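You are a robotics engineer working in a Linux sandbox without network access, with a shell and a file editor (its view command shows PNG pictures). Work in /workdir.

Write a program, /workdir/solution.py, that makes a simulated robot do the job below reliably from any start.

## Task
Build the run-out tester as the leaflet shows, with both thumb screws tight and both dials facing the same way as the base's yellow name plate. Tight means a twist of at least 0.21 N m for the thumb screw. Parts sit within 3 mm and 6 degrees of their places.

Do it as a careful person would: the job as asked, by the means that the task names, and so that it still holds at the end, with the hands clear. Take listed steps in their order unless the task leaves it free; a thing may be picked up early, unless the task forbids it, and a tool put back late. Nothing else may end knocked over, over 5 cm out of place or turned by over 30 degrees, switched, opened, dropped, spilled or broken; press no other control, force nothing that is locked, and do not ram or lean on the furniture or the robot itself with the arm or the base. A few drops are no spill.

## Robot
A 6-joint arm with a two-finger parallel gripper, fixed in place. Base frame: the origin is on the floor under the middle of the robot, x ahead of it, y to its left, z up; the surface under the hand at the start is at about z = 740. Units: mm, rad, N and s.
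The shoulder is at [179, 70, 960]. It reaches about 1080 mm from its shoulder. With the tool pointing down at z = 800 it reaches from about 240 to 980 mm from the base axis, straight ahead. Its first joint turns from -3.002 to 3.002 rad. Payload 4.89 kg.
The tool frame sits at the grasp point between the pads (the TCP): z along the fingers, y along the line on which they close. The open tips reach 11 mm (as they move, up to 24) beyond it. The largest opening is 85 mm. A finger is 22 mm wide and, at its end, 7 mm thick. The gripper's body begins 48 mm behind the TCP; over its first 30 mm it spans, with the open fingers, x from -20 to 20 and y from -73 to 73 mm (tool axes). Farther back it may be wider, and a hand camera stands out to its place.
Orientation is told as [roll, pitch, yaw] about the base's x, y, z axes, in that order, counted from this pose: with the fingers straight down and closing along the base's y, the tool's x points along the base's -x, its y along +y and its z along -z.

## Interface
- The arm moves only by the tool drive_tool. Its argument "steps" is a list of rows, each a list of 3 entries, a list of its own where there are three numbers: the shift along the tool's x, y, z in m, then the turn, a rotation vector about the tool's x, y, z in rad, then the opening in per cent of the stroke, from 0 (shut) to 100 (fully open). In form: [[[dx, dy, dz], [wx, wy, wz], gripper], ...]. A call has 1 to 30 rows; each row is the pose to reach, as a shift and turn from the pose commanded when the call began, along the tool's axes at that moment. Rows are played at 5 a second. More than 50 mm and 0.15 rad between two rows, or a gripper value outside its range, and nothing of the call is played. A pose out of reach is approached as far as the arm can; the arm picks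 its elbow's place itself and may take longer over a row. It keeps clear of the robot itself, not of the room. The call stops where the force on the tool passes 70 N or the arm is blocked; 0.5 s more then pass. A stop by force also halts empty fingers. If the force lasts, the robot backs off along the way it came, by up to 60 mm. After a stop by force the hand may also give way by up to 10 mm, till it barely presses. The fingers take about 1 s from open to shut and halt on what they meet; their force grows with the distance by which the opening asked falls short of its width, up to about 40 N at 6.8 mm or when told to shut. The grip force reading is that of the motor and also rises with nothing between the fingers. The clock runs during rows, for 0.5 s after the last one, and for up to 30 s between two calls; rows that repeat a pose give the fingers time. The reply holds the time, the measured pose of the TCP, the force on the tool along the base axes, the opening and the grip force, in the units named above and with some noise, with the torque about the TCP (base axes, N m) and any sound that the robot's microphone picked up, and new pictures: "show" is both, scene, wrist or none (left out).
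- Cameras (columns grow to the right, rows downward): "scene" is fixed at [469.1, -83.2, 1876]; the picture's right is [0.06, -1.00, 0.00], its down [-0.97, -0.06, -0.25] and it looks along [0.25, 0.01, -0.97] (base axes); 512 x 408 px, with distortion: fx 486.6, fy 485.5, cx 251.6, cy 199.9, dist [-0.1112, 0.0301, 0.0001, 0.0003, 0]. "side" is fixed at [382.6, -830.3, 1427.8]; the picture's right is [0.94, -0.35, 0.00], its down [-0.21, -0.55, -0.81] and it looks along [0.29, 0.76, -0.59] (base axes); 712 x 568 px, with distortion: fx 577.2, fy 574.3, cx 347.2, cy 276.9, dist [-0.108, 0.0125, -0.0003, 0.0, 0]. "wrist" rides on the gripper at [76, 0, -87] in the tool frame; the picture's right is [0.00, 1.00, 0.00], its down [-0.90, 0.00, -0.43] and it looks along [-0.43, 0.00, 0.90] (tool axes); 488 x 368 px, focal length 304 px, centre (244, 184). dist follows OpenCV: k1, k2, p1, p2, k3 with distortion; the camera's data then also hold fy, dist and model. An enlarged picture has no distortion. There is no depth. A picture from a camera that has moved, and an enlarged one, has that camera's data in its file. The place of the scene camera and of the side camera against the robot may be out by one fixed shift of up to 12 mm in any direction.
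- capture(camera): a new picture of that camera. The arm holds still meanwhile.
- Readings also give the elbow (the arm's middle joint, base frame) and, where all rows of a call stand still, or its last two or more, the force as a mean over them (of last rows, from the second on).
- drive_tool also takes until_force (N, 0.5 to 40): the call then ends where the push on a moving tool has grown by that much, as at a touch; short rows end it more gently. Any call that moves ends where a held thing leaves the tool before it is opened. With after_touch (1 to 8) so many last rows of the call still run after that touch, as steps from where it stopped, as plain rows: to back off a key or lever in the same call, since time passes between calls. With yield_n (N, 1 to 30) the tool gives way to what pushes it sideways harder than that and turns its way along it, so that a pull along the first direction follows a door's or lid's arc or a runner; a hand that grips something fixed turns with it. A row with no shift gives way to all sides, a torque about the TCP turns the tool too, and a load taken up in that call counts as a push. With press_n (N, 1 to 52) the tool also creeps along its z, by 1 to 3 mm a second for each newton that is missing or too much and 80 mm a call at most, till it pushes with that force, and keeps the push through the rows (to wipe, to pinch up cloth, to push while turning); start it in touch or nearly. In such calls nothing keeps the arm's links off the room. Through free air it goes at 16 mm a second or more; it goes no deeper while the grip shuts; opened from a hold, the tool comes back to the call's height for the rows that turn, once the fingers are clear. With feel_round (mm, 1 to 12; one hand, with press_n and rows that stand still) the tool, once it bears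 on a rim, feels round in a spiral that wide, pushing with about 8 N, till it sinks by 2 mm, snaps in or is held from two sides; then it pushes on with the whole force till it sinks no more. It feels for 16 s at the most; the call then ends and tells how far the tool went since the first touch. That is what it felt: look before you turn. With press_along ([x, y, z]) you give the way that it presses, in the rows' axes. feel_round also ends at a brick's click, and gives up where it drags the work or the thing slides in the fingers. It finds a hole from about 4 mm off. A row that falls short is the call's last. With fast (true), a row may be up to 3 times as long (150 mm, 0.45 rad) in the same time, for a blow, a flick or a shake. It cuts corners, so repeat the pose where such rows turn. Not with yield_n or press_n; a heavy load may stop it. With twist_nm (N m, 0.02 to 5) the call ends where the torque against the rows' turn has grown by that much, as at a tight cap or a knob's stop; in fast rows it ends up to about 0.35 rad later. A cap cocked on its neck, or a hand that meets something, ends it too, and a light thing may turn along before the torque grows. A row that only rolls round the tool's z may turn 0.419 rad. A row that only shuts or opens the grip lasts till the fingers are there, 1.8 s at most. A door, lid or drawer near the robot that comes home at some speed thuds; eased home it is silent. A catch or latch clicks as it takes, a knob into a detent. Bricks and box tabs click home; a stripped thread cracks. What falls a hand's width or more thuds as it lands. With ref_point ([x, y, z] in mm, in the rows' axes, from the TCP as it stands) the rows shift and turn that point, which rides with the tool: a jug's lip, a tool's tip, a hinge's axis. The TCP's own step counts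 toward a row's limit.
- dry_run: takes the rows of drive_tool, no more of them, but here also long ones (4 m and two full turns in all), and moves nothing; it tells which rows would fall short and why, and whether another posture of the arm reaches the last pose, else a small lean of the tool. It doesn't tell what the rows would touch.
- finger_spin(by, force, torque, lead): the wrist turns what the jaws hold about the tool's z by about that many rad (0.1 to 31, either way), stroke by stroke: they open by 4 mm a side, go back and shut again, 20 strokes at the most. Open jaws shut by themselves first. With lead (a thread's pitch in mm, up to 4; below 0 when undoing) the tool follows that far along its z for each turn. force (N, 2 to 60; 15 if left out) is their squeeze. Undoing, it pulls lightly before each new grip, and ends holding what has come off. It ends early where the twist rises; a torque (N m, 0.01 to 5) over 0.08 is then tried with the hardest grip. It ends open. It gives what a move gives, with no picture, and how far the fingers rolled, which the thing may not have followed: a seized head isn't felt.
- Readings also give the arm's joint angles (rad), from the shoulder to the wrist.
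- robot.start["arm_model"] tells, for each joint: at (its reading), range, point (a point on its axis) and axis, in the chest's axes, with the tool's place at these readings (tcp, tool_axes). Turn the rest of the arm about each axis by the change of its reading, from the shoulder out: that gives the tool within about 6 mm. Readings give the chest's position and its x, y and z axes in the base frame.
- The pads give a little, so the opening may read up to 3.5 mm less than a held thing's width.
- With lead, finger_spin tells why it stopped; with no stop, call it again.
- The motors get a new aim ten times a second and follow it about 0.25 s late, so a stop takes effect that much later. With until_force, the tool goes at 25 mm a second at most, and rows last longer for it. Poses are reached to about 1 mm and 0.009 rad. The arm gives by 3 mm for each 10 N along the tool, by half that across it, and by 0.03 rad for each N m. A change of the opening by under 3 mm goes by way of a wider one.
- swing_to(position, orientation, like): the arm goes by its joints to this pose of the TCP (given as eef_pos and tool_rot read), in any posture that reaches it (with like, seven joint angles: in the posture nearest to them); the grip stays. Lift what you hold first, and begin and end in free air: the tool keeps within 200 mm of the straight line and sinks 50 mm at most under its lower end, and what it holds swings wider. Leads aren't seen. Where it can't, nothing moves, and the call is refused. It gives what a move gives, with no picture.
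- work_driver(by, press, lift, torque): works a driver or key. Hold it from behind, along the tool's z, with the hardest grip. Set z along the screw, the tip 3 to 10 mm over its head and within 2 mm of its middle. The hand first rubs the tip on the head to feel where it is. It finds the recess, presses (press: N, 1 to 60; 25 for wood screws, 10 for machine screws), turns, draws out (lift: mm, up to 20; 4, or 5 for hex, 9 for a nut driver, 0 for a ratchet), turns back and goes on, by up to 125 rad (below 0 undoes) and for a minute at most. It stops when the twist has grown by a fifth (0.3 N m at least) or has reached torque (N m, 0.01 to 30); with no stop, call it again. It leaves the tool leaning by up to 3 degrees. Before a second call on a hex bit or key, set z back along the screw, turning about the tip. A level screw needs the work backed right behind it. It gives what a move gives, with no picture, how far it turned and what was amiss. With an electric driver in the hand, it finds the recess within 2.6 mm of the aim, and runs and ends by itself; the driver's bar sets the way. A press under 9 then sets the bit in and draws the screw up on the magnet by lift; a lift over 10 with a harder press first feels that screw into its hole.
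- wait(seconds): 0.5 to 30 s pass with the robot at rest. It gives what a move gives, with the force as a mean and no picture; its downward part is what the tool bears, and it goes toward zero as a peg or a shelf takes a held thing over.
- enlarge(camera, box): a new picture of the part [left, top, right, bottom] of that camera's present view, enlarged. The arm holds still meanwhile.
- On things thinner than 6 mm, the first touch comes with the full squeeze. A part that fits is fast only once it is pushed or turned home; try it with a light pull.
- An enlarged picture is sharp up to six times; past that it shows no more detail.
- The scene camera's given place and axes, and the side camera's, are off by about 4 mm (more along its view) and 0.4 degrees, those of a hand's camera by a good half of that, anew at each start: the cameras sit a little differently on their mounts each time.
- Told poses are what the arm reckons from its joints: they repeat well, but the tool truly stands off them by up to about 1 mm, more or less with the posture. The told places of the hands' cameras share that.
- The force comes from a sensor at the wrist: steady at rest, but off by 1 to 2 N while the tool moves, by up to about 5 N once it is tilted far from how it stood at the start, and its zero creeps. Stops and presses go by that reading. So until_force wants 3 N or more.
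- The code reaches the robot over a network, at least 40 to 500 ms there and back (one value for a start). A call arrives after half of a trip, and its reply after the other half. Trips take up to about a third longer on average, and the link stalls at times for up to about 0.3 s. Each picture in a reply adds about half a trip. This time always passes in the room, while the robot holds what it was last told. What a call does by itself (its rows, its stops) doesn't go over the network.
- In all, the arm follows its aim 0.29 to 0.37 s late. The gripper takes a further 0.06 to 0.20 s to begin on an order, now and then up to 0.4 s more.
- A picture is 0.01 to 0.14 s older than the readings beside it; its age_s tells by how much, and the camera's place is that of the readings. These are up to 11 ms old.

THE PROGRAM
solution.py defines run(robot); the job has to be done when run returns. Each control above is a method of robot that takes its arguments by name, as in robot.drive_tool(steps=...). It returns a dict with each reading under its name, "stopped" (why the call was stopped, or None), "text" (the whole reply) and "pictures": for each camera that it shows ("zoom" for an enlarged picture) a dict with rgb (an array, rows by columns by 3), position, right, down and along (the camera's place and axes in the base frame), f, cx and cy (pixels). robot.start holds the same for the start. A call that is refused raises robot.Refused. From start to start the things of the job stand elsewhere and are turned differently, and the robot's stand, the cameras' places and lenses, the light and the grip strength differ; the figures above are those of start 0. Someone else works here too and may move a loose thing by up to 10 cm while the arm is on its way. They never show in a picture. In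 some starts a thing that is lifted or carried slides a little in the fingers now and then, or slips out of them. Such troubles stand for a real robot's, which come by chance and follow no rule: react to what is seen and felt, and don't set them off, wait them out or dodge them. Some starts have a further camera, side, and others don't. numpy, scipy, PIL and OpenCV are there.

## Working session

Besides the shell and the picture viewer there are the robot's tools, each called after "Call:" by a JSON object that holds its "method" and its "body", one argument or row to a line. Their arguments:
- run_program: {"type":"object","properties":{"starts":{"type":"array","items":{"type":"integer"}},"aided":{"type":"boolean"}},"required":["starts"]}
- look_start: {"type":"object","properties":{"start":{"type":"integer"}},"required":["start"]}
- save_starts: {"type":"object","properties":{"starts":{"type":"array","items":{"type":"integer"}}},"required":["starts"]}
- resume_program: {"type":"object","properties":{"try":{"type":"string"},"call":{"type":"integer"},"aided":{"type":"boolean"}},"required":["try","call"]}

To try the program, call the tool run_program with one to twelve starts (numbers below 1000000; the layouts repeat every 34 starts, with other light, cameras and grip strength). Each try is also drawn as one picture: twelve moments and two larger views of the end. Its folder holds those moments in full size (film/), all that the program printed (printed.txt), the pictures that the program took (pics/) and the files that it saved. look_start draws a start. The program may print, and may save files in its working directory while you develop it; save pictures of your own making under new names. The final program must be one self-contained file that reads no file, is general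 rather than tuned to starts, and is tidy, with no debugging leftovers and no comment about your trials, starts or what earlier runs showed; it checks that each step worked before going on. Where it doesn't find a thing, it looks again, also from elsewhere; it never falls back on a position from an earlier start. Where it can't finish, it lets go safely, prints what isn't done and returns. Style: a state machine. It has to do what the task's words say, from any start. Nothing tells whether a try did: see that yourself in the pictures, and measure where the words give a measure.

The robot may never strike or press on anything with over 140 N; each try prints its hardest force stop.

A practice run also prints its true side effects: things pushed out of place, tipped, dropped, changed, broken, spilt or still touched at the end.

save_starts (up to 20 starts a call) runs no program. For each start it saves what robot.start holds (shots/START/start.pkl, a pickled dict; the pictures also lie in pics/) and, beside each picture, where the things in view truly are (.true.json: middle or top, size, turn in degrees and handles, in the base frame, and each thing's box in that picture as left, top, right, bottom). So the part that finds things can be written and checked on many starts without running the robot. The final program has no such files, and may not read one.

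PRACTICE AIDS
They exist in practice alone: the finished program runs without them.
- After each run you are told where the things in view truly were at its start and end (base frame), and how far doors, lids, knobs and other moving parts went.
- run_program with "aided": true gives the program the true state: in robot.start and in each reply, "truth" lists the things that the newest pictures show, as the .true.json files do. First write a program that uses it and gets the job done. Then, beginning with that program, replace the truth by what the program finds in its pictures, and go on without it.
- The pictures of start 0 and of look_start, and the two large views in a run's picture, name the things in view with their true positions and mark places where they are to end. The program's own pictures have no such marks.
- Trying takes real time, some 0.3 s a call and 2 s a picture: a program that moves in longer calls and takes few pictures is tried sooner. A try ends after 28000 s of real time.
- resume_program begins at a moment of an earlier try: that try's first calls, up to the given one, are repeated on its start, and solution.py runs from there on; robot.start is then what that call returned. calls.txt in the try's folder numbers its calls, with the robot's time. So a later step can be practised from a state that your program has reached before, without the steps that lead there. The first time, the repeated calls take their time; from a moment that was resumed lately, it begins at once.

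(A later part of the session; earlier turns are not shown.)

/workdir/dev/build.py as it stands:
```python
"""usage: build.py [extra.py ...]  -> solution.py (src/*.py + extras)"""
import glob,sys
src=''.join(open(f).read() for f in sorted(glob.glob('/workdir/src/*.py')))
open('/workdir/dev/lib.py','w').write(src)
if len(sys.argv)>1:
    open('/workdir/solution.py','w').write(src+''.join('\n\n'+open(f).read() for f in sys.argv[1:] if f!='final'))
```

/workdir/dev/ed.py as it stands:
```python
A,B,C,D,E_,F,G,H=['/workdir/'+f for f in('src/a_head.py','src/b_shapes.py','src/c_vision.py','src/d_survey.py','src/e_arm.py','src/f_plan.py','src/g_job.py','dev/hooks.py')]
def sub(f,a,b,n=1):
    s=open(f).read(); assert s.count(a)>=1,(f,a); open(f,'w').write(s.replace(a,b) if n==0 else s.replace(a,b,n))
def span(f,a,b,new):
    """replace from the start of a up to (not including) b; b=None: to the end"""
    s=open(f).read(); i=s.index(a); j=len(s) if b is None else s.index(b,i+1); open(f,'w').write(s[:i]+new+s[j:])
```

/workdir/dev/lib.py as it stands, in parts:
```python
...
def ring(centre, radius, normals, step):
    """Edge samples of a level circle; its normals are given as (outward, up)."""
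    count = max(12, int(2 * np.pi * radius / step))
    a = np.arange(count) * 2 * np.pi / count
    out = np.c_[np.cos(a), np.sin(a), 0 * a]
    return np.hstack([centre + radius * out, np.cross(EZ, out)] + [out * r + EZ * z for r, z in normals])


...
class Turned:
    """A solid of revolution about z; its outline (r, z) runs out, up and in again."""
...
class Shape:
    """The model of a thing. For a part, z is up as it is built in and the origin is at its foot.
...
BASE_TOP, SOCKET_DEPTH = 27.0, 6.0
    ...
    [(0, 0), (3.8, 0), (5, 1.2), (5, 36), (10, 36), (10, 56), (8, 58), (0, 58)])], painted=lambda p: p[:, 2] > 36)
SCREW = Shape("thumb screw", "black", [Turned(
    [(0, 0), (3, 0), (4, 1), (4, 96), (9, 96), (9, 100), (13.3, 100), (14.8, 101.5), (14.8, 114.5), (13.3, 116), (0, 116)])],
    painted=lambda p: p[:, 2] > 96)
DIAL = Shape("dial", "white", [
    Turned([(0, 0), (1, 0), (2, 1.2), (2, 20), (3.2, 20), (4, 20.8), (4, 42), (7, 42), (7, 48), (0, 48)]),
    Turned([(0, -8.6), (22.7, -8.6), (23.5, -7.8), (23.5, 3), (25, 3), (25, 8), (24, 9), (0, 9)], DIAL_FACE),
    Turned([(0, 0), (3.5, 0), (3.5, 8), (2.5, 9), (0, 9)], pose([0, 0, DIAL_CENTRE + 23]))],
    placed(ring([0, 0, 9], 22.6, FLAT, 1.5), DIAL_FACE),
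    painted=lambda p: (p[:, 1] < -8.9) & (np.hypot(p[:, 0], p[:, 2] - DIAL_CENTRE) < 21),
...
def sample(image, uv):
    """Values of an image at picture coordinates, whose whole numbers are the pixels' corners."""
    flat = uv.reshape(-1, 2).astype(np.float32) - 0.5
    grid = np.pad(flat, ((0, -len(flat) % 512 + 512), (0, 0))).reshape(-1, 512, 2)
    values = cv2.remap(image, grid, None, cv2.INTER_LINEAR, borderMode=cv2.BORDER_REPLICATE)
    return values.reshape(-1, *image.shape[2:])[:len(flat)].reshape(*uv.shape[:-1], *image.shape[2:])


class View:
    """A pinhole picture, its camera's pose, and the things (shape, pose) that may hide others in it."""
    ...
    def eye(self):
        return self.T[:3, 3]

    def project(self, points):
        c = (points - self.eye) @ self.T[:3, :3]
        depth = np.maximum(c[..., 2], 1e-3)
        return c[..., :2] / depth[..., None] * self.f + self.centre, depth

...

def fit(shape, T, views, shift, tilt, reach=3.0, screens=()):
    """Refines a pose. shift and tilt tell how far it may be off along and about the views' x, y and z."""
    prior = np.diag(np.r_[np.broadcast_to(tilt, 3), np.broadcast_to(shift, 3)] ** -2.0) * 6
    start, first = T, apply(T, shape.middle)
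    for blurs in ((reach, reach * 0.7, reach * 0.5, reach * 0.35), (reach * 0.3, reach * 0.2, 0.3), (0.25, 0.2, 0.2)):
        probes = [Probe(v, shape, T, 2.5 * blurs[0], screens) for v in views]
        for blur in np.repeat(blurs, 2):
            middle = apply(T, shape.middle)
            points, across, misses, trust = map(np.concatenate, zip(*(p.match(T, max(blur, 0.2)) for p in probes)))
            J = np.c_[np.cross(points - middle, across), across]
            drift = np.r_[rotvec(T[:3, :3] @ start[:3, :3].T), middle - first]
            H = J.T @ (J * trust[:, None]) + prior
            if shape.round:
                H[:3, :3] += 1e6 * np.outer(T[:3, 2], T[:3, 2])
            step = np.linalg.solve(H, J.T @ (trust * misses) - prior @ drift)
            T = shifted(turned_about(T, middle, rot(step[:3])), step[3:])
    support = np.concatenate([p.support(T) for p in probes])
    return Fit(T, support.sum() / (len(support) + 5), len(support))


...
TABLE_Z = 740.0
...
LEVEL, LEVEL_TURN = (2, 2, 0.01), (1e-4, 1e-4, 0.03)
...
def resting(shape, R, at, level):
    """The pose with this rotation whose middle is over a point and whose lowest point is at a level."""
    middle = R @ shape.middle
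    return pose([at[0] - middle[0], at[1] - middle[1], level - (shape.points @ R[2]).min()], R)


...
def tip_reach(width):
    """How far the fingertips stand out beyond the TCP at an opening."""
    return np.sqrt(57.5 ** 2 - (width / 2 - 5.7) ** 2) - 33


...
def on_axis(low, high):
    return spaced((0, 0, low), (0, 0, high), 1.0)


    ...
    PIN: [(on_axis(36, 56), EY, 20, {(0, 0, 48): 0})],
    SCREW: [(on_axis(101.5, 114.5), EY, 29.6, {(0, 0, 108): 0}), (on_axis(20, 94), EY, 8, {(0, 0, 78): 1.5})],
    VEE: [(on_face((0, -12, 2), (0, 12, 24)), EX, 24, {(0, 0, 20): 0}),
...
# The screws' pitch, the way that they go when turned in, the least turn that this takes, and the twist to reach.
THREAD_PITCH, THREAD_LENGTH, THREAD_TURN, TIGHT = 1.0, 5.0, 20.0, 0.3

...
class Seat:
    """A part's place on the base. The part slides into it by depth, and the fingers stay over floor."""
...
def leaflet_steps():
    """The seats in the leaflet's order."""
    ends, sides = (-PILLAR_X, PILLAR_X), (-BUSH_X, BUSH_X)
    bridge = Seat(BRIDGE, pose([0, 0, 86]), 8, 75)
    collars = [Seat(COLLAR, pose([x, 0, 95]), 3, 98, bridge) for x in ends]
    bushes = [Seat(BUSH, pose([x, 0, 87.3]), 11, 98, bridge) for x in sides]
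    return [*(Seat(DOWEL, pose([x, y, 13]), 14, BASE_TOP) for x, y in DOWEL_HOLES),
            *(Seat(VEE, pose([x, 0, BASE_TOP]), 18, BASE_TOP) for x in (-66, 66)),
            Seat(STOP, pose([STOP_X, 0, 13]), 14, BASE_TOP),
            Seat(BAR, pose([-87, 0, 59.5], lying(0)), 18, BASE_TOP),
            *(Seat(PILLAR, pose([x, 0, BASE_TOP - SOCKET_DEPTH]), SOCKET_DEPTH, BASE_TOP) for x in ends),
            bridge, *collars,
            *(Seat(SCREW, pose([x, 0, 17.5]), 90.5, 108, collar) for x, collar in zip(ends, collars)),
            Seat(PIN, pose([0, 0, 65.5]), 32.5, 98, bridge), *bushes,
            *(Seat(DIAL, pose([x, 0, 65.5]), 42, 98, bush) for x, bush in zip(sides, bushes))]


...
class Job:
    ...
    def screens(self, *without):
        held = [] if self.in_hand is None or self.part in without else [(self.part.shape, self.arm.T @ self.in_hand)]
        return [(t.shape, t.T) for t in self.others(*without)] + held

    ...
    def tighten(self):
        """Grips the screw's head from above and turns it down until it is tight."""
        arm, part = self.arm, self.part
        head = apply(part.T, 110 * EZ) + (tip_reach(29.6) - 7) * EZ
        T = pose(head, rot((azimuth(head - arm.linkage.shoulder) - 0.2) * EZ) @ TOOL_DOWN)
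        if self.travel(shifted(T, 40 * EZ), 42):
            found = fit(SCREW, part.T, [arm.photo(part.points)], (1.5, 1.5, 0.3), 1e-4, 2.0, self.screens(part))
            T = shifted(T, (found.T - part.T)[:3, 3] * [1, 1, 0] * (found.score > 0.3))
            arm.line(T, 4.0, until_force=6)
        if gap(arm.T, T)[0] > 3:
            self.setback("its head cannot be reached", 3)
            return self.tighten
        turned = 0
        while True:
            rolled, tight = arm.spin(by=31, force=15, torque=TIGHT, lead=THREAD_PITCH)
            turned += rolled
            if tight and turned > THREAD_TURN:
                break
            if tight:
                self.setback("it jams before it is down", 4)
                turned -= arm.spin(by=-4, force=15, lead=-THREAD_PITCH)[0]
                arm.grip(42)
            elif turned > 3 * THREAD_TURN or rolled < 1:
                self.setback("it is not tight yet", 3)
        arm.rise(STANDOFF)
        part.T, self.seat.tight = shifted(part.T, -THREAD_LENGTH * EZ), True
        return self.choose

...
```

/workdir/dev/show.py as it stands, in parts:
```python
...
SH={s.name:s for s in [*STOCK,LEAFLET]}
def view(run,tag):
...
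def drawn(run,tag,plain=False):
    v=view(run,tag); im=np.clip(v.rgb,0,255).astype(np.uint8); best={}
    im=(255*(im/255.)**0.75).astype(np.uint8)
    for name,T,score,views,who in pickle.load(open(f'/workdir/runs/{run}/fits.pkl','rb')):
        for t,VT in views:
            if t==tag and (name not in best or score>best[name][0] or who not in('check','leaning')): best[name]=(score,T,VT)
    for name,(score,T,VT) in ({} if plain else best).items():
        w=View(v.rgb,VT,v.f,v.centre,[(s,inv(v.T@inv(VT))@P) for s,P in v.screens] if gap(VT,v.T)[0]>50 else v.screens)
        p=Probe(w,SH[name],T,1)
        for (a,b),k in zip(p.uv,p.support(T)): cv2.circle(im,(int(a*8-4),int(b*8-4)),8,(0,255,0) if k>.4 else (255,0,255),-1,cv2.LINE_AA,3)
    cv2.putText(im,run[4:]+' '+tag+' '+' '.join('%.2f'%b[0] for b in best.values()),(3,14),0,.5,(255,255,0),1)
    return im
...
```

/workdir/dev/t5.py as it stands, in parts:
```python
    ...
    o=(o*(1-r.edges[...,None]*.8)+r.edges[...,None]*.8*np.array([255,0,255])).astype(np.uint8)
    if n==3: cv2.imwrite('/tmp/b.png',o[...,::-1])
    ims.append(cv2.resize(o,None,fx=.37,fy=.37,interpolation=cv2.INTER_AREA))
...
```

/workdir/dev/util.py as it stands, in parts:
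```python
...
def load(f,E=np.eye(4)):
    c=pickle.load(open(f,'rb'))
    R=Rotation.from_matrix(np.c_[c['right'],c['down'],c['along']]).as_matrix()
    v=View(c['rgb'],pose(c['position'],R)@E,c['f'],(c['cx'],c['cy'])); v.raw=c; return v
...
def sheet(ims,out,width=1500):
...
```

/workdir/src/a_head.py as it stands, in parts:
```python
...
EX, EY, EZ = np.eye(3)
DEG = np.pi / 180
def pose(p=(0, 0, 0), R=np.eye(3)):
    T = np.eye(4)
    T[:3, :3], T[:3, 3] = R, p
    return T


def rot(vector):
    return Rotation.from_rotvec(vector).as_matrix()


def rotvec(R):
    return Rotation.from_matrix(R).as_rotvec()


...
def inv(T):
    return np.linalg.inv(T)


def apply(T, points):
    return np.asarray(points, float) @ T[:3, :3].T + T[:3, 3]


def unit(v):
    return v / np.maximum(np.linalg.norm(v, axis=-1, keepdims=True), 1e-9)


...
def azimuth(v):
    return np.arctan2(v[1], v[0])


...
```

View /tmp/a.png

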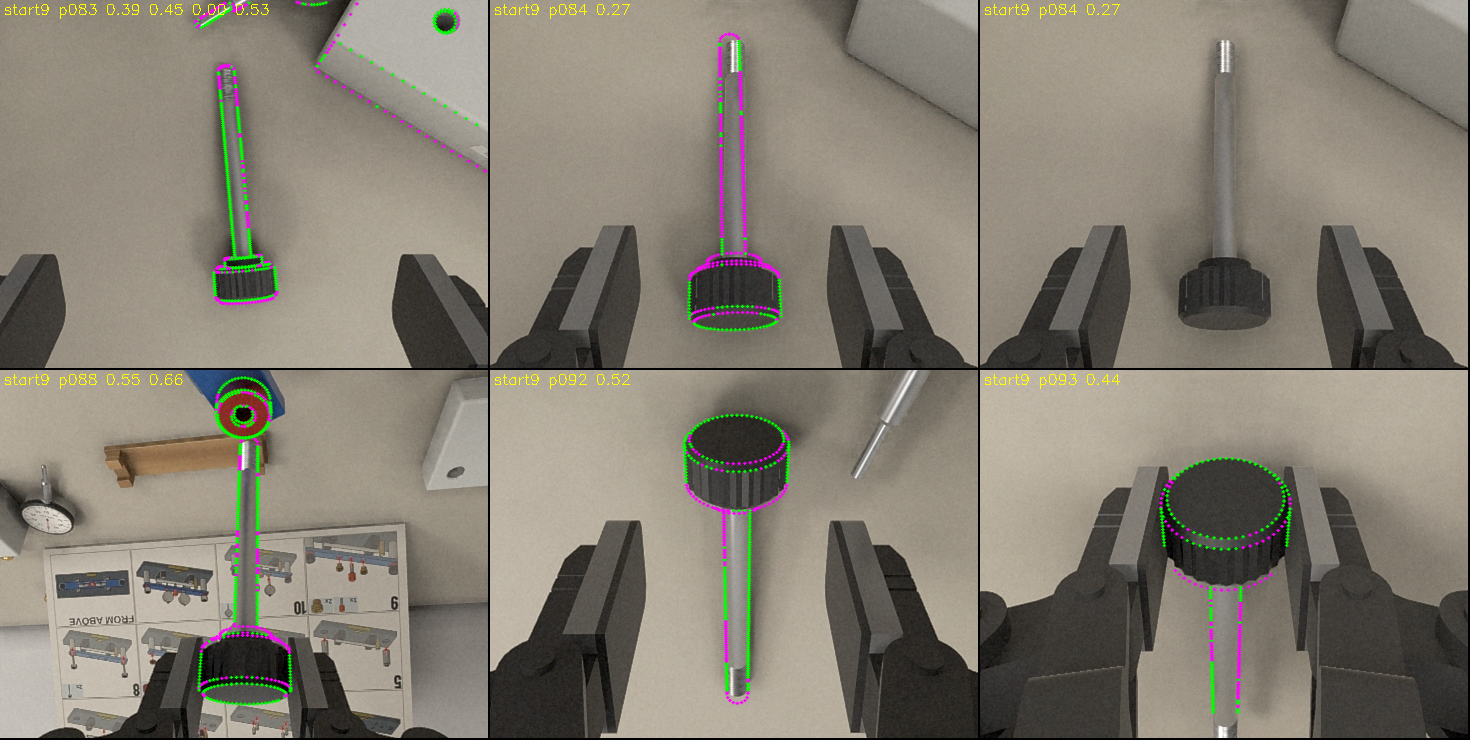

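```bash
cd /workdir/dev; cat util.py; python3 - <<'E'
import pickle
for s in (2,4,6,9,10,18):
    it=pickle.load(open(f'/workdir/runs/015_start{s}/fits.pkl','rb'))
    print(s,[(w[:4],v[0][0],round(sc,2)) for n,T,sc,v,w in it if n=='thumb screw' and w in('pick','measure_in_hand','tighten')])
E
```

```text
import pickle,glob,json,os,sys,time
sys.path.insert(0,'/workdir/dev')
from lib import *
np.set_printoptions(precision=2,suppress=True,linewidth=160)
def load(f,E=np.eye(4)):
    c=pickle.load(open(f,'rb'))
    R=Rotation.from_matrix(np.c_[c['right'],c['down'],c['along']]).as_matrix()
    v=View(c['rgb'],pose(c['position'],R)@E,c['f'],(c['cx'],c['cy'])); v.raw=c; return v
def overlay(v,items,scale=2,crop=True,label='',pad=15):
    im=cv2.resize(v.rgb,None,fx=scale,fy=scale,interpolation=cv2.INTER_CUBIC); al=[]
    for shape,T in items:
        p=Probe(v,shape,T,1); s=p.support(T); al.append(p.uv)
        for (u,w),k in zip(p.uv*scale,s): cv2.circle(im,(int(u*8-4),int(w*8-4)),8,(0,255,0) if k>.4 else (255,0,255),-1,cv2.LINE_AA,3)
    al=np.vstack(al)
    if crop and len(al):
        lo=np.maximum((al.min(0)-pad)*scale,0).astype(int); hi=((al.max(0)+pad)*scale).astype(int); im=im[lo[1]:hi[1],lo[0]:hi[0]].copy()
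    cv2.putText(im,label,(3,12),0,.45,(255,255,0),1); return im
def sheet(ims,out,width=1500):
    rows=[[]];x=0
    for m in ims:
        if x+m.shape[1]>width and rows[-1]: rows.append([]);x=0
        rows[-1].append(m);x+=m.shape[1]+2
    W=np.zeros((sum(max(m.shape[0] for m in r)+2 for r in rows),max(sum(m.shape[1]+2 for m in r) for r in rows),3),np.uint8);y=0
    for r in rows:
        x=0
        for m in r: W[y:y+m.shape[0],x:x+m.shape[1]]=m;x+=m.shape[1]+2
        y+=max(m.shape[0] for m in r)+2
    cv2.imwrite(out,W[...,::-1])
2 [('pick', 'p084', np.float64(0.61)), ('meas', 'p086', np.float64(0.58)), ('tigh', 'p088', np.float64(0.48)), ('pick', 'p091', np.float64(0.61)), ('meas', 'p092', np.float64(0.52)), ('pick', 'p094', np.float64(0.43)), ('meas', 'p096', np.float64(0.61)), ('tigh', 'p098', np.float64(0.54))]
4 [('pick', 'p078', np.float64(0.46)), ('meas', 'p080', np.float64(0.54)), ('tigh', 'p082', np.float64(0.48)), ('pick', 'p085', np.float64(0.55)), ('meas', 'p086', np.float64(0.44)), ('pick', 'p089', np.float64(0.51)), ('meas', 'p091', np.float64(0.56)), ('tigh', 'p093', np.float64(0.53))]
6 [('pick', 'p082', np.float64(0.59)), ('meas', 'p083', np.float64(0.54)), ('pick', 'p085', np.float64(0.34)), ('pick', 'p089', np.float64(0.39)), ('meas', 'p091', np.float64(0.55)), ('tigh', 'p093', np.float64(0.5)), ('pick', 'p095', np.float64(0.51)), ('meas', 'p096', np.float64(0.47)), ('pick', 'p099', np.float64(0.33)), ('meas', 'p101', np.float64(0.51)), ('tigh', 'p103', np.float64(0.46))]
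9 [('pick', 'p082', np.float64(0.3)), ('pick', 'p084', np.float64(0.27)), ('pick', 'p086', np.float64(0.33)), ('meas', 'p088', np.float64(0.55)), ('tigh', 'p090', np.float64(0.47)), ('pick', 'p092', np.float64(0.52)), ('meas', 'p093', np.float64(0.44)), ('pick', 'p096', np.float64(0.35)), ('meas', 'p098', np.float64(0.58)), ('tigh', 'p100', np.float64(0.47))]
10 [('pick', 'p080', np.float64(0.32)), ('meas', 'p082', np.float64(0.57)), ('tigh', 'p084', np.float64(0.46)), ('pick', 'p086', np.float64(0.57)), ('meas', 'p087', np.float64(0.49)), ('pick', 'p090', np.float64(0.38)), ('meas', 'p092', np.float64(0.6)), ('tigh', 'p094', np.float64(0.45))]
18 [('pick', 'p086', np.float64(0.47)), ('meas', 'p088', np.float64(0.56)), ('tigh', 'p090', np.float64(0.49)), ('pick', 'p093', np.float64(0.4)), ('meas', 'p095', np.float64(0.58)), ('tigh', 'p097', np.float64(0.48))]
```

```bash
cd /workdir/dev; python3 build.py >/dev/null; cat > t13.py <<'E'
# rectified side view of the screw from pictures, with mm ticks
from show import *
ims=[]
for s,tag in [(2,'p084'),(2,'p086'),(2,'p091'),(2,'p096'),(4,'p078'),(4,'p080'),(18,'p088'),(10,'p086'),(6,'p082')]:
    run=f'015_start{s}'; v=view(run,tag)
    T=[T for n,T,sc,vs,w in pickle.load(open(f'/workdir/runs/{run}/fits.pkl','rb')) if n=='thumb screw' and vs[0][0]==tag and w in('pick','measure_in_hand')][0]
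    if v.d['in_hand'] is not None: T=v.d['tool']@T
    ax=T[:3,2]; side=unit(np.cross(ax,v.eye-apply(T,[0,0,60])))
    k=11; zs=np.arange(-4,121,1/k); rs=np.arange(-18,18,1/k)
    P=T[:3,3]+zs[None,:,None]*ax+rs[:,None,None]*side
    im=sample(v.rgb,v.project(P)[0]); im=(255*(im/255.)**0.7).astype(np.uint8)
    for r,z in SCREW.solids[0].outline:
        for sg in(-1,1): cv2.circle(im,(int((z+4)*k),int((sg*r+18)*k)),2,(255,0,0),-1)
    cv2.putText(im,f'{s} {tag} sight.ax {unit(v.eye-T[:3,3])@ax:.2f} head {unit(v.eye-apply(T,[0,0,108]))@ax:.2f}',(3,20),0,.6,(255,255,0),1)
    ims.append(im[30:-30])
sheet(ims[:4],'/tmp/a.png',1480); sheet(ims[4:],'/tmp/b.png',1480)
E
python3 t13.py && echo ok
```

```text
ok
```

View /tmp/a.png

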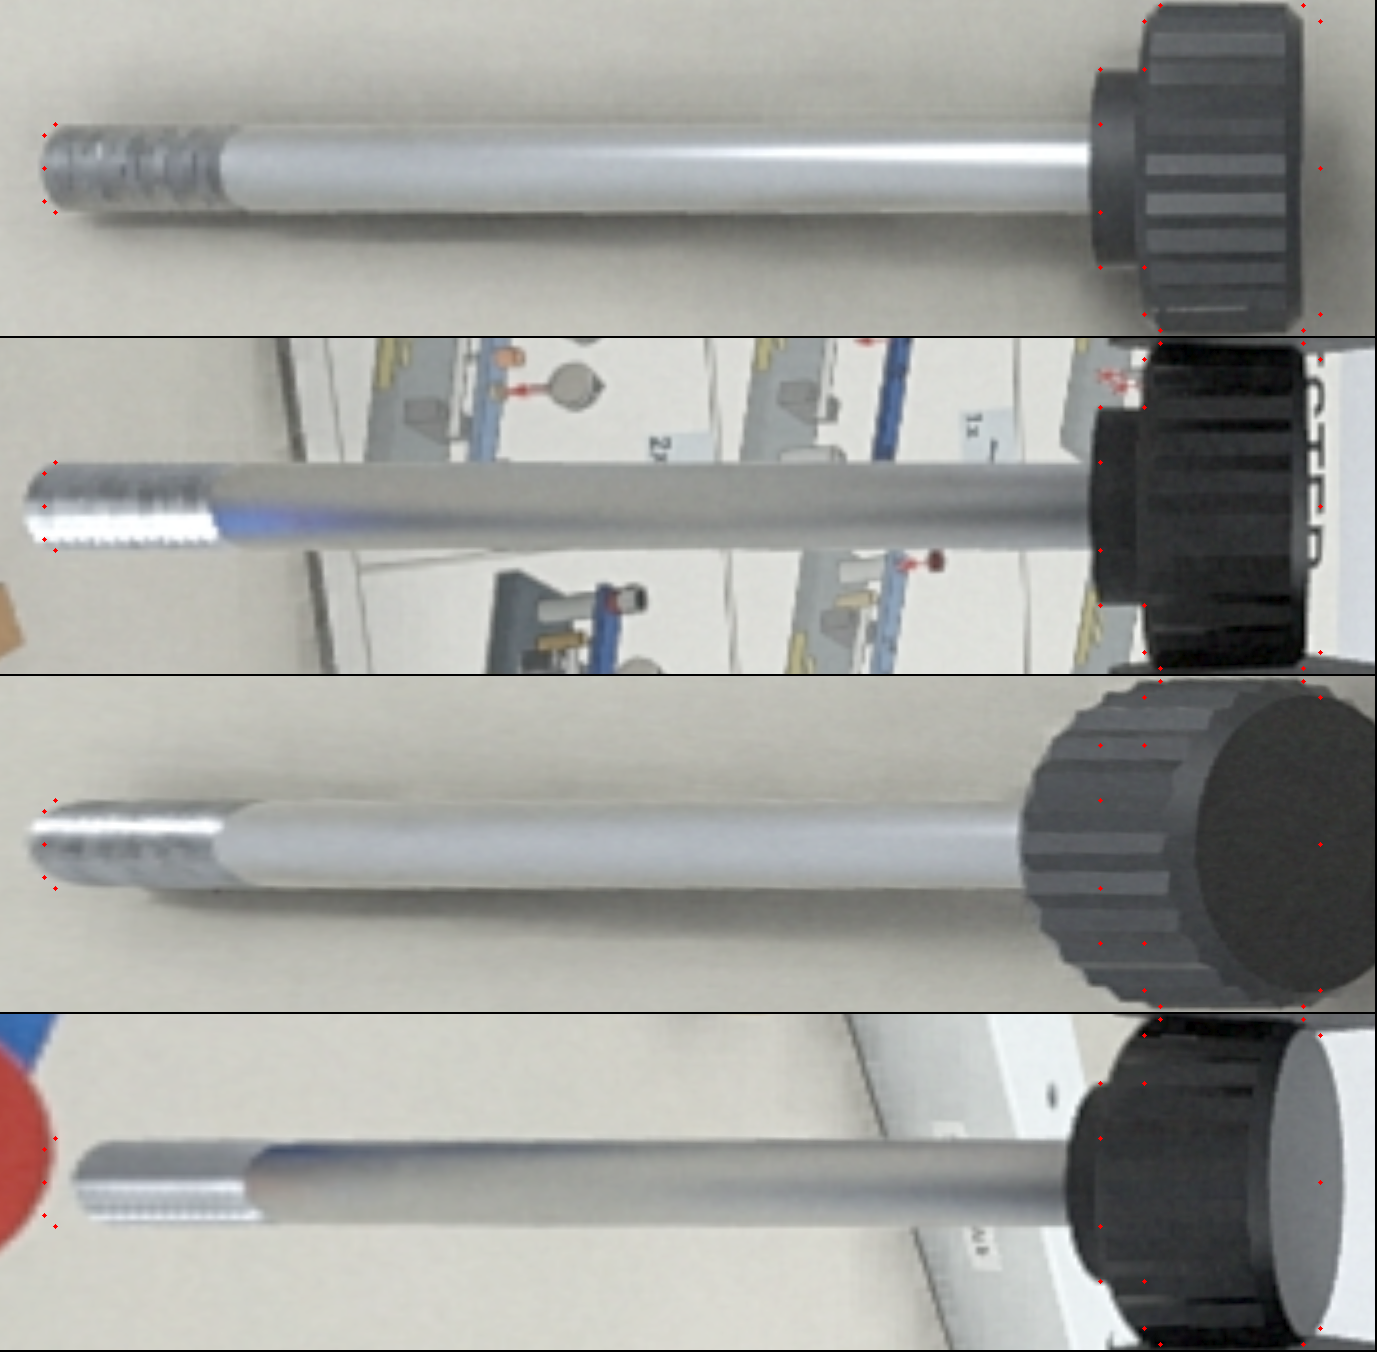

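```bash
cd /workdir/dev; cat > t14.py <<'E'
from show import *
data=[]
for s in (2,4,6,9,10,18):
    run=f'015_start{s}'; seen=set()
    for n,T,sc,vs,w in pickle.load(open(f'/workdir/runs/{run}/fits.pkl','rb')):
        if n=='thumb screw' and w in('pick','look') and vs[0][0] not in seen and sc>0.42:
            seen.add(vs[0][0]); data.append((view(run,vs[0][0]),T))
print(len(data))
def make(p):
    L,N,H,c,r,rn,rs,ct,th=p
    return Shape('s','black',[Turned([(0,0),(rs-ct,0),(rs,ct),(rs,L),(rn,L),(rn,L+N),(r-c,L+N),(r,L+N+c),(r,L+N+H-c),(r-c,L+N+H),(0,L+N+H)])],marks=ring(th*EZ,rs,[(1,0),(1,0)],1.0))
def score(p):
    S=make(p); out=[]
    for v,T in data:
        R=rot((azimuth(T[:3,2]))*EZ)@rot((90*DEG-np.arctan((p[4]-p[6])/(p[0]+p[1]+p[3]-p[7])))*EY)
        P=resting(S,R,apply(T,SCREW.middle),TABLE_Z)
        out.append(fit(S,P,[v],(2,2,0.1),LEVEL_TURN,2.0).score)
    return np.mean(out)
p=np.array([95,4,14,1.2,14.8,9,3.9,0.6,16.]); best=score(p); print(best)
for step in (0.7,0.35):
    for i in range(len(p)):
        for sg in(1,-1):
            while True:
                q=p.copy(); q[i]+=sg*step*(1 if i in(0,1,2,8) else .4)
                if q[7]<0.05: break
                s=score(q)
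                if s>best: best,p=s,q
                else: break
    print(step,p,best)
E
time python3 t14.py
```

```text
27
0.5808635962549474
0.7 [94.3   4.   14.    1.2  14.8   8.44  3.9   0.32 16.  ] 0.5888902405313752
0.35 [94.3   4.   14.    1.2  14.8   8.58  3.9   0.32 16.  ] 0.5902077073348834
real	0m26.756s
user	0m26.867s
sys	0m0.068s
```

```bash
cd /workdir/dev; sed -i '/^p=np.array/,$d' t14.py; cat >> t14.py <<'E'
p0=np.array([94.5,4,14,1.2,14.8,9,3.9,0.5,16.])
for i,vals in ((0,np.arange(93,96.1,.5)),(1,(3.5,4,4.5)),(2,(13.5,14,14.5,15)),(3,(0.6,1,1.4,1.8)),(4,(14.5,14.8,15.1)),(5,(8.4,8.7,9,9.3)),(6,(3.6,3.8,4.0)),(7,(0.2,0.6,1.0,1.4)),(8,(14,15,15.5,16,16.5,17))):
    out=[]
    for x in vals:
        q=p0.copy(); q[i]=x; out.append('%.1f:%.3f'%(x,score(q)))
    print(i,*out)
E
time python3 t14.py
```

```text
27
0 93.0:0.570 93.5:0.577 94.0:0.581 94.5:0.585 95.0:0.576 95.5:0.572 96.0:0.566
1 3.5:0.558 4.0:0.585 4.5:0.576
2 13.5:0.543 14.0:0.585 14.5:0.571 15.0:0.546
3 0.6:0.555 1.0:0.577 1.4:0.576 1.8:0.537
4 14.5:0.546 14.8:0.585 15.1:0.562
5 8.4:0.588 8.7:0.588 9.0:0.585 9.3:0.579
6 3.6:0.515 3.8:0.565 4.0:0.588
7 0.2:0.581 0.6:0.584 1.0:0.581 1.4:0.579
8 14.0:0.581 15.0:0.582 15.5:0.582 16.0:0.585 16.5:0.586 17.0:0.585
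real	0m23.556s
user	0m23.633s
sys	0m0.112s
```

```bash
cd /workdir/dev; python3 - <<'E'
from ed import *
span(B,'SCREW = Shape(','DIAL = Shape(','''SCREW = Shape("thumb screw", "black", [Turned(
    [(0, 0), (3.5, 0), (4, 0.5), (4, 94.5), (8.8, 94.5), (8.8, 98.5), (13.6, 98.5), (14.8, 99.7), (14.8, 111.3), (13.6, 112.5), (0, 112.5)])],
    ring(16.3 * EZ, 4, [(1, 0), (1, 0)], 1.0), painted=lambda p: p[:, 2] > 94.5)
''')
sub(F,'SCREW: [(on_axis(101.5, 114.5), EY, 29.6, {(0, 0, 108): 0}), (on_axis(20, 94), EY, 8, {(0, 0, 78): 1.5})],','SCREW: [(on_axis(99.7, 111.3), EY, 29.6, {(0, 0, 105.5): 0}), (on_axis(20, 92), EY, 8, {(0, 0, 76): 1.5})],')
sub(G,'Seat(SCREW, pose([x, 0, 17.5]), 90.5, 108, collar)','Seat(SCREW, pose([x, 0, BASE_TOP - SOCKET_DEPTH]), 87, 108, collar)')
sub(G,'= 1.0, 5.0, 20.0, 0.3','= 1.25, 7.5, 20.0, 0.3')
sub(G,'head = apply(part.T, 110 * EZ)','head = apply(part.T, 106.5 * EZ)')
sub(C,'''def fit(shape, T, views, shift, tilt, reach=3.0, screens=()):
    """Refines a pose. shift and tilt tell how far it may be off along and about the views' x, y and z."""
    prior = np.diag(np.r_[np.broadcast_to(tilt, 3), np.broadcast_to(shift, 3)] ** -2.0) * 6
    start, first = T, apply(T, shape.middle)''','''def fit(shape, T, views, shift, tilt, reach=3.0, screens=(), pivot=None):
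    """Refines a pose. shift and tilt tell how far it may be off along and about x, y and z, at its middle or at a pivot."""
    prior = np.diag(np.r_[np.broadcast_to(tilt, 3), np.broadcast_to(shift, 3)] ** -2.0) * 6
    pivot = shape.middle if pivot is None else apply(inv(T), pivot)
    start, first = T, apply(T, pivot)''')
sub(C,'''            middle = apply(T, shape.middle)
            points, across, misses, trust = map''','''            middle = apply(T, pivot)
            points, across, misses, trust = map''')
E
python3 build.py > /dev/null; cat > t15.py <<'E'
# in-hand fits again: middle pivot vs grip pivot; prints foot shift
from show import *
for s in map(int,sys.argv[2:]):
    run=f'015_start{s}'
    for n,T,sc,vs,w in pickle.load(open(f'/workdir/runs/{run}/fits.pkl','rb')):
        if w=='measure_in_hand' and sys.argv[1] in n:
            v=view(run,vs[0][0]); held=v.d['in_hand']; shape=SH[n]
            if abs(held[:3,:3].T@held[:3,:3]-np.eye(3)).max()>1e-3: continue
            if shape is SCREW: held=held@pose([0,0,1.75]); T=T@pose([0,0,1.75])
            own=[View(v.rgb,inv(v.d['tool'])@v.T,v.f,v.centre,[(v.screens[0][0],np.eye(4))])]
            grip=(tip_reach(v.d['width'])-7)*EZ
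            up=v.d['tool'][:3,:3].T@EZ; side=unit(np.cross(EY,up))
            out=f'{s} {vs[0][0]} tilt {np.degrees(np.arccos(-up[2])):.0f} old {sc:.2f} foot {(T-held)[:3,3]@side:5.1f} {(T-held)[1,3]:5.1f} |'
            for piv in (None,grip):
                f=fit(shape,held,own,(0.35,0.2,0.6),(0.06,)*3 if shape is DIAL else (0.02,0.06,0.02),2.0,pivot=piv)
                out+=f' {f.score:.2f} foot {(f.T-held)[:3,3]@side:5.1f} {(f.T-held)[1,3]:5.1f} up {(f.T-held)[:3,3]@up:5.1f} rot {rotvec(f.T[:3,:3]@held[:3,:3].T)[1]/DEG:5.1f}|'
            print(out)
E
python3 t15.py screw 2 4 6 9 10 18; python3 t15.py dial 2 4 6 9 10 18; python3 t15.py pillar 2 4 6 9 10 18
```

```text
2 p086 tilt 53 old 0.58 foot   1.8   0.3 | 0.59 foot   1.1   0.3 up  -0.3 rot  -0.3| 0.59 foot   1.4   0.3 up  -0.3 rot  -0.5|
2 p092 tilt 9 old 0.52 foot  -0.2  -0.1 | 0.57 foot  -0.6  -0.1 up   0.0 rot  -0.3| 0.58 foot  -0.7   0.0 up  -2.0 rot   0.7|
2 p096 tilt 37 old 0.61 foot  -2.2  -2.0 | 0.68 foot   1.1  -2.1 up   0.1 rot  -0.7| 0.70 foot   1.6  -2.2 up  -0.1 rot  -0.7|
4 p080 tilt 38 old 0.54 foot   0.7   0.3 | 0.62 foot   0.7   0.4 up   1.2 rot  -0.3| 0.63 foot   1.5   0.4 up   1.2 rot  -0.7|
4 p086 tilt 13 old 0.44 foot   0.3   1.2 | 0.48 foot   0.3   1.2 up   0.1 rot   0.2| 0.48 foot   0.2   1.3 up   0.4 rot   0.3|
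4 p091 tilt 38 old 0.56 foot   0.9  -0.1 | 0.63 foot   1.0  -0.1 up  -0.3 rot  -0.6| 0.63 foot   1.2  -0.1 up  -0.4 rot  -0.6|
6 p083 tilt 13 old 0.54 foot  -0.1   0.2 | 0.56 foot   0.1   0.1 up   1.2 rot  -1.7| 0.62 foot  -1.4  -0.1 up  -4.5 rot   1.6|
6 p091 tilt 52 old 0.55 foot   1.8  -2.2 | 0.60 foot   1.0  -2.2 up  -0.4 rot  -0.1| 0.60 foot   1.4  -2.4 up  -0.3 rot  -0.5|
6 p096 tilt 9 old 0.47 foot  -0.2  -0.3 | 0.46 foot  -1.0  -0.2 up   1.0 rot  -0.8| 0.46 foot  -1.0  -0.3 up   1.3 rot  -0.9|
6 p101 tilt 37 old 0.51 foot  -2.3  -1.8 | 0.56 foot   0.5  -1.8 up  -0.2 rot  -0.2| 0.56 foot   0.8  -1.9 up  -0.3 rot  -0.3|
9 p088 tilt 37 old 0.55 foot   0.9   1.1 | 0.59 foot   0.4   1.1 up   1.4 rot  -0.4| 0.61 foot   1.0   1.2 up   1.4 rot  -0.6|
9 p093 tilt 2 old 0.44 foot  -0.0  -0.5 | 0.50 foot  -0.6  -0.5 up  -0.8 rot   0.1| 0.52 foot  -0.6  -0.6 up  -2.3 rot   0.8|
9 p098 tilt 37 old 0.58 foot  -3.1   1.8 | 0.59 foot   0.1   1.7 up   1.7 rot   0.1| 0.60 foot   0.7   1.8 up   1.8 rot  -0.4|
10 p082 tilt 37 old 0.57 foot   1.7   2.3 | 0.63 foot   0.2   2.3 up   1.1 rot  -0.4| 0.63 foot   1.2   2.4 up   1.1 rot  -0.7|
10 p087 tilt 36 old 0.49 foot  -0.2   0.1 | 0.52 foot  -0.4   0.1 up  -1.5 rot   2.1| 0.50 foot  -0.5   0.2 up  -1.7 rot   1.9|
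10 p092 tilt 38 old 0.60 foot  -2.9   0.2 | 0.64 foot   0.3   0.3 up   1.5 rot  -0.2| 0.65 foot   0.7   0.3 up   1.5 rot  -0.4|
18 p088 tilt 37 old 0.56 foot   1.0  -0.2 | 0.63 foot   1.3  -0.2 up  -0.5 rot  -0.6| 0.64 foot   1.8  -0.2 up  -0.6 rot  -0.7|
18 p095 tilt 37 old 0.58 foot  -2.8  -0.9 | 0.59 foot  -0.8  -0.9 up   1.1 rot   0.7| 0.64 foot   1.1  -1.0 up   1.3 rot  -0.5|
2 p121 tilt 45 old 0.66 foot   0.1   0.1 | 0.66 foot   0.1   0.1 up  -0.1 rot  -0.1| 0.66 foot   0.1   0.1 up  -0.1 rot  -0.0|
2 p127 tilt 35 old 0.73 foot   0.2  -0.3 | 0.73 foot   0.2  -0.3 up  -0.4 rot   0.1| 0.74 foot   0.1  -0.4 up  -0.3 rot   0.0|
4 p112 tilt 37 old 0.65 foot  -0.2  -0.1 | 0.65 foot  -0.2  -0.1 up  -0.2 rot   0.2| 0.65 foot  -0.3  -0.1 up  -0.2 rot   0.2|
4 p118 tilt 38 old 0.66 foot  -0.1   0.7 | 0.66 foot  -0.1   0.7 up  -0.1 rot   0.0| 0.66 foot  -0.2   0.7 up  -0.1 rot   0.1|
6 p135 tilt 0 old 0.40 foot  -0.6   0.3 | 0.40 foot  -0.6   0.3 up   1.3 rot  -0.2| 0.59 foot   3.0  -3.6 up  -3.5 rot  -2.6|
6 p139 tilt 30 old 0.68 foot   0.5  -0.5 | 0.68 foot   0.5  -0.5 up  -0.4 rot  -0.5| 0.68 foot   0.4  -0.5 up  -0.5 rot  -0.4|
6 p145 tilt 37 old 0.64 foot   0.1  -0.1 | 0.64 foot   0.1  -0.1 up  -0.2 rot  -0.2| 0.65 foot   0.0  -0.2 up  -0.3 rot  -0.1|
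9 p120 tilt 0 old 0.60 foot   0.0  -0.0 | 0.60 foot   0.0  -0.0 up  -0.5 rot   0.3| 0.60 foot   0.0  -0.0 up  -0.5 rot   0.3|
9 p124 tilt 30 old 0.69 foot  -3.8   2.7 | 0.69 foot  -3.8   2.7 up   0.5 rot   3.1| 0.71 foot  -4.0   2.8 up   0.6 rot   3.0|
9 p160 tilt 23 old 0.36 foot  -1.0   0.2 | 0.36 foot  -1.0   0.2 up   7.2 rot  -8.4| 0.28 foot  -0.6   0.6 up  -3.8 rot   2.7|
10 p112 tilt 0 old 0.60 foot  -0.2   0.0 | 0.60 foot  -0.2   0.0 up   0.0 rot   0.1| 0.60 foot  -0.2   0.0 up   0.0 rot   0.1|
10 p116 tilt 30 old 0.56 foot  -0.0  -2.1 | 0.56 foot  -0.0  -2.1 up   1.4 rot   0.7| 0.59 foot   5.3  -5.0 up   1.5 rot  -3.9|
10 p122 tilt 52 old 0.51 foot   4.9  -0.7 | 0.51 foot   4.9  -0.7 up   0.0 rot  -7.0| 0.44 foot -10.2  -0.9 up  -0.0 rot   7.6|
10 p130 tilt 52 old 0.63 foot   0.9  -0.3 | 0.63 foot   0.9  -0.3 up  -0.2 rot  -1.1| 0.63 foot   0.4  -0.3 up  -0.3 rot  -0.5|
18 p116 tilt 45 old 0.63 foot   0.7  -0.2 | 0.63 foot   0.7  -0.2 up  -0.3 rot  -0.9| 0.63 foot   0.5  -0.2 up  -0.3 rot  -0.5|
18 p133 tilt 0 old 0.52 foot   0.1   2.5 | 0.52 foot   0.1   2.5 up  -0.2 rot  -0.1| 0.52 foot   0.1   2.5 up  -0.2 rot  -0.1|
18 p138 tilt 30 old 0.67 foot   0.8   0.2 | 0.67 foot   0.8   0.2 up   0.1 rot  -0.8| 0.68 foot   0.9   0.2 up   0.1 rot  -0.8|
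2 p061 tilt 0 old 0.64 foot   0.1  -0.1 | 0.64 foot   0.1  -0.1 up  -0.4 rot   0.0| 0.64 foot   0.1  -0.1 up  -0.4 rot   0.0|
2 p066 tilt 0 old 0.72 foot  -0.2  -0.2 | 0.72 foot  -0.2  -0.2 up  -0.4 rot   0.4| 0.71 foot  -0.2  -0.2 up  -0.3 rot   0.4|
4 p055 tilt 0 old 0.67 foot  -0.5  -0.0 | 0.67 foot  -0.5  -0.0 up  -0.2 rot   0.7| 0.67 foot  -0.5  -0.0 up  -0.2 rot   0.6|
4 p060 tilt 0 old 0.70 foot  -0.4   0.0 | 0.70 foot  -0.4   0.0 up  -0.7 rot   0.7| 0.70 foot  -0.4   0.0 up  -0.6 rot   0.6|
6 p058 tilt 0 old 0.14 foot  -0.1  -0.9 | 0.14 foot  -0.1  -0.9 up   0.3 rot   0.0| 0.16 foot  -5.6  -0.2 up   0.1 rot   6.4|
6 p063 tilt 30 old 0.51 foot  -0.7  -0.0 | 0.51 foot  -0.7  -0.0 up  -0.1 rot   1.9| 0.50 foot  -0.6  -0.1 up  -0.0 rot   1.3|
9 p057 tilt 0 old 0.61 foot  -0.5   0.0 | 0.61 foot  -0.5   0.0 up  -0.5 rot   0.7| 0.60 foot  -0.5   0.0 up  -0.4 rot   0.7|
9 p062 tilt 0 old 0.66 foot  -0.1   0.1 | 0.66 foot  -0.1   0.1 up  -0.2 rot   0.5| 0.66 foot  -0.2   0.1 up  -0.1 rot   0.5|
10 p055 tilt 0 old 0.72 foot  -0.3  -0.1 | 0.72 foot  -0.3  -0.1 up  -0.6 rot   0.5| 0.73 foot  -0.3  -0.1 up  -0.5 rot   0.5|
10 p061 tilt 0 old 0.64 foot  -0.5  -0.1 | 0.64 foot  -0.5  -0.1 up  -2.2 rot   0.1| 0.63 foot  -0.5  -0.1 up  -2.2 rot   0.1|
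18 p061 tilt 0 old 0.62 foot  -0.3  -0.1 | 0.62 foot  -0.3  -0.1 up  -0.6 rot   0.5| 0.61 foot  -0.3  -0.1 up  -0.5 rot   0.5|
18 p066 tilt 23 old 0.57 foot  -0.2  -0.0 | 0.57 foot  -0.2  -0.0 up  -0.5 rot   1.6| 0.56 foot  -0.3  -0.0 up  -0.2 rot   1.2|
```

```bash
cd /workdir; python3 dev/brief.py 015_start6 | cut -c1-560 | grep -v "^look [0-9]*:[a-z ]*#[0-9]* r[0-9]* f[0-9. l]*\(two[0-9.]* \)\?cost[0-9.]* t[0-9]* p[^!A-Z]*INS[^!A-Z]*\(F([^)]*)[^!A-Z]*\)*$"; python3 dev/brief.py 015_start10 | cut -c1-700 | tail -7
```

```text
##### 015_start6
survey 0:dowel  #0 r0 c0.63 SEA
look 3:dowel dowel #93 r443 f0.62 l0.61 l0.62 cost10.54 t53 ASIDE p0.61(-0.1,-0.0) hand0.59(0.1,0.1,0.0;-0.7) PUT
look 13:thumb screw thumb screw #307 r1029 f0.55 l0.48 l0.47 two0.43 cost4.70 t17 ASIDE p0.59(0.5,1.2) hand0.54(-0.2,-0.1,1.0;0.6) PUT
look 13:thumb screw thumb screw #325 r1070 f0.57 l0.51 l0.51 cost1.80 t46 p0.34(0.6,1.4) {stopped in row 15: the held thing left the tool; the commanded pose is now the measured one ['heard: thud']} !!it slipped out
survey 13:thumb screw  #335 r1092 SEA
look 13:thumb screw thumb screw #353 r1134 f0.57 l0.32 l0.34 two0.46 cost3.49 t31 p0.39(1.5,0.2) c0.00 hand0.55(-0.5,-1.1,1.3;-0.5) a0.32(-1.1,0.4) INS z972.2 F(-0.6,0.4,-1.1) z912.3 F(-0.6,-0.3,-1.2) z878.3 F(-1.6,0.7,-0.7) z878.1 F(-4.2,2.7,15.6) chk0.48 z815.0 TIG t0.50 {['fingers rolled: 18.326', 'strokes: 7']} {['fingers rolled: 15.708', 'strokes: 6']} {the twist at the wrist rose to the torque asked for ['fingers rolled: 3.944', 'strokes: 4', 'stopped: the twist at the wrist rose to the torque asked for']}
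look 14:thumb screw thumb screw #382 r1707 f0.61 l0.56 l0.56 cost4.71 t9 ASIDE p0.51(0.7,-0.7) hand0.47(0.2,-0.2,-0.0;0.1) PUT
look 14:thumb screw thumb screw #399 r1750 f0.55 l0.38 l0.49 two0.52 cost1.84 t46 p0.33(0.7,0.0) c0.52 hand0.51(0.5,-0.9,1.9;3.1) a0.60(-0.1,-1.8) INS z975.9 F(-1.1,-0.6,-1.4) z915.7 F(-1.0,0.6,-0.4) z880.2 F(0.1,-3.3,0.3) z880.0 F(-5.7,-5.0,13.2) chk0.46 z815.2 TIG t0.46 {['fingers rolled: 18.5', 'strokes: 7']} {['fingers rolled: 15.708', 'strokes: 6']} {the twist at the wrist rose to the torque asked for ['fingers rolled: 3.944', 'strokes: 4', 'stopped: the twist at the wrist rose to the torque asked for']}
look 17:bush bush #467 r2447 f0.75 l0.57 l0.57 cost3.81 t0 p0.73(0.4,-0.4) {stopped in row 8: the held thing left the tool; the commanded pose is now the measured one} !!it slipped out
survey 17:bush  #476 r2468 SEA
look 17:bush bush #494 r2506 f0.74 l0.56 l0.57 cost23.59 t8 ASIDE p0.60(-0.8,0.2) hand0.63(0.3,-0.2,-0.2;0.0) PUT
look 17:bush bush #510 r2554 f0.68 l0.45 l0.46 two0.54 cost8.73 t45 ASIDE p0.60(0.5,-0.2) hand0.51(0.1,-0.1,0.2;-0.0) PUT
look 17:bush bush #527 r2586 f0.77 l0.58 l0.58 cost3.81 t0 p0.64(0.4,-0.2) !!it has turned in the fingers SET {stopped in row 1: the held thing left the tool; the commanded pose is now the measured one} !!it slipped out
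survey 17:bush  #536 r2604 SEA
look 18:dial dial #573 r2696 f0.63 l0.52 l0.51 two0.58 cost6.00 t0 ASIDE p0.61(0.4,0.0) hand0.40(0.3,-0.1,0.2;-0.2) PUT
inspec 19:dial dial #635 r2989 chk0.66 z857.4
finish 18:dial dial #639 r2997
look 18:dial dial #442 r2355 f0.64 l0.54 l0.55 cost3.78 t60 p0.60(-0.5,-0.1) c0.57 hand0.56(-1.2,-0.5,-0.9;0.7) a0.61(1.2,-0.1) INS z934.3 F(-0.1,0.6,-0.5) z887.6 F(0.1,0.0,0.4) z887.5 F(-2.0,0.4,13.7) chk0.64 z858.0
look 19:dial dial #464 r2457 f0.69 l0.57 l0.58 cost5.46 t37 p0.71(-1.2,-0.6) c0.00 hand0.51(1.1,-0.2,-0.8;-7.0) a0.58(1.7,-0.4) INS z936.4 F(0.4,0.7,-0.8) z921.8 F(0.0,1.0,0.4) z921.7 F(0.8,1.7,14.1) FEEL z901.5 F(0.7,0.6,0.4) {stopped in row 7: it sank and bears again, or is held from two sides; the commanded pose is now the measured one ['the tool went since the first touch: [-1.3, -1.9, -20.0} FEEL z891.3 F(0.7,0.8,1.1) {stopped in row 7: it sank and bears again, or is held from two sides; the commanded pose is now the measured one ['the tool went since the first touch: [-2.0, -0.4, -10.2} chk0.15 z871.8 !!it does not sit right
look 19:dial dial #491 r2596 l0.15 !!it is not where it was
survey 19:dial  #493 r2599 SEA
look 19:dial dial #514 r2632 f0.73 l0.62 l0.62 cost6.57 t37 p0.61(0.3,1.2) c0.00 hand0.63(0.2,-0.1,0.1;-1.1) a0.60(0.3,-0.2) INS z935.1 F(0.5,0.7,-0.7) z887.9 F(0.4,0.2,0.1) z887.6 F(0.5,0.6,13.4) chk0.60 z857.7
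inspec 19:dial dial #539 r2743 chk0.58 z857.5
finish 18:dial dial #543 r2749
```

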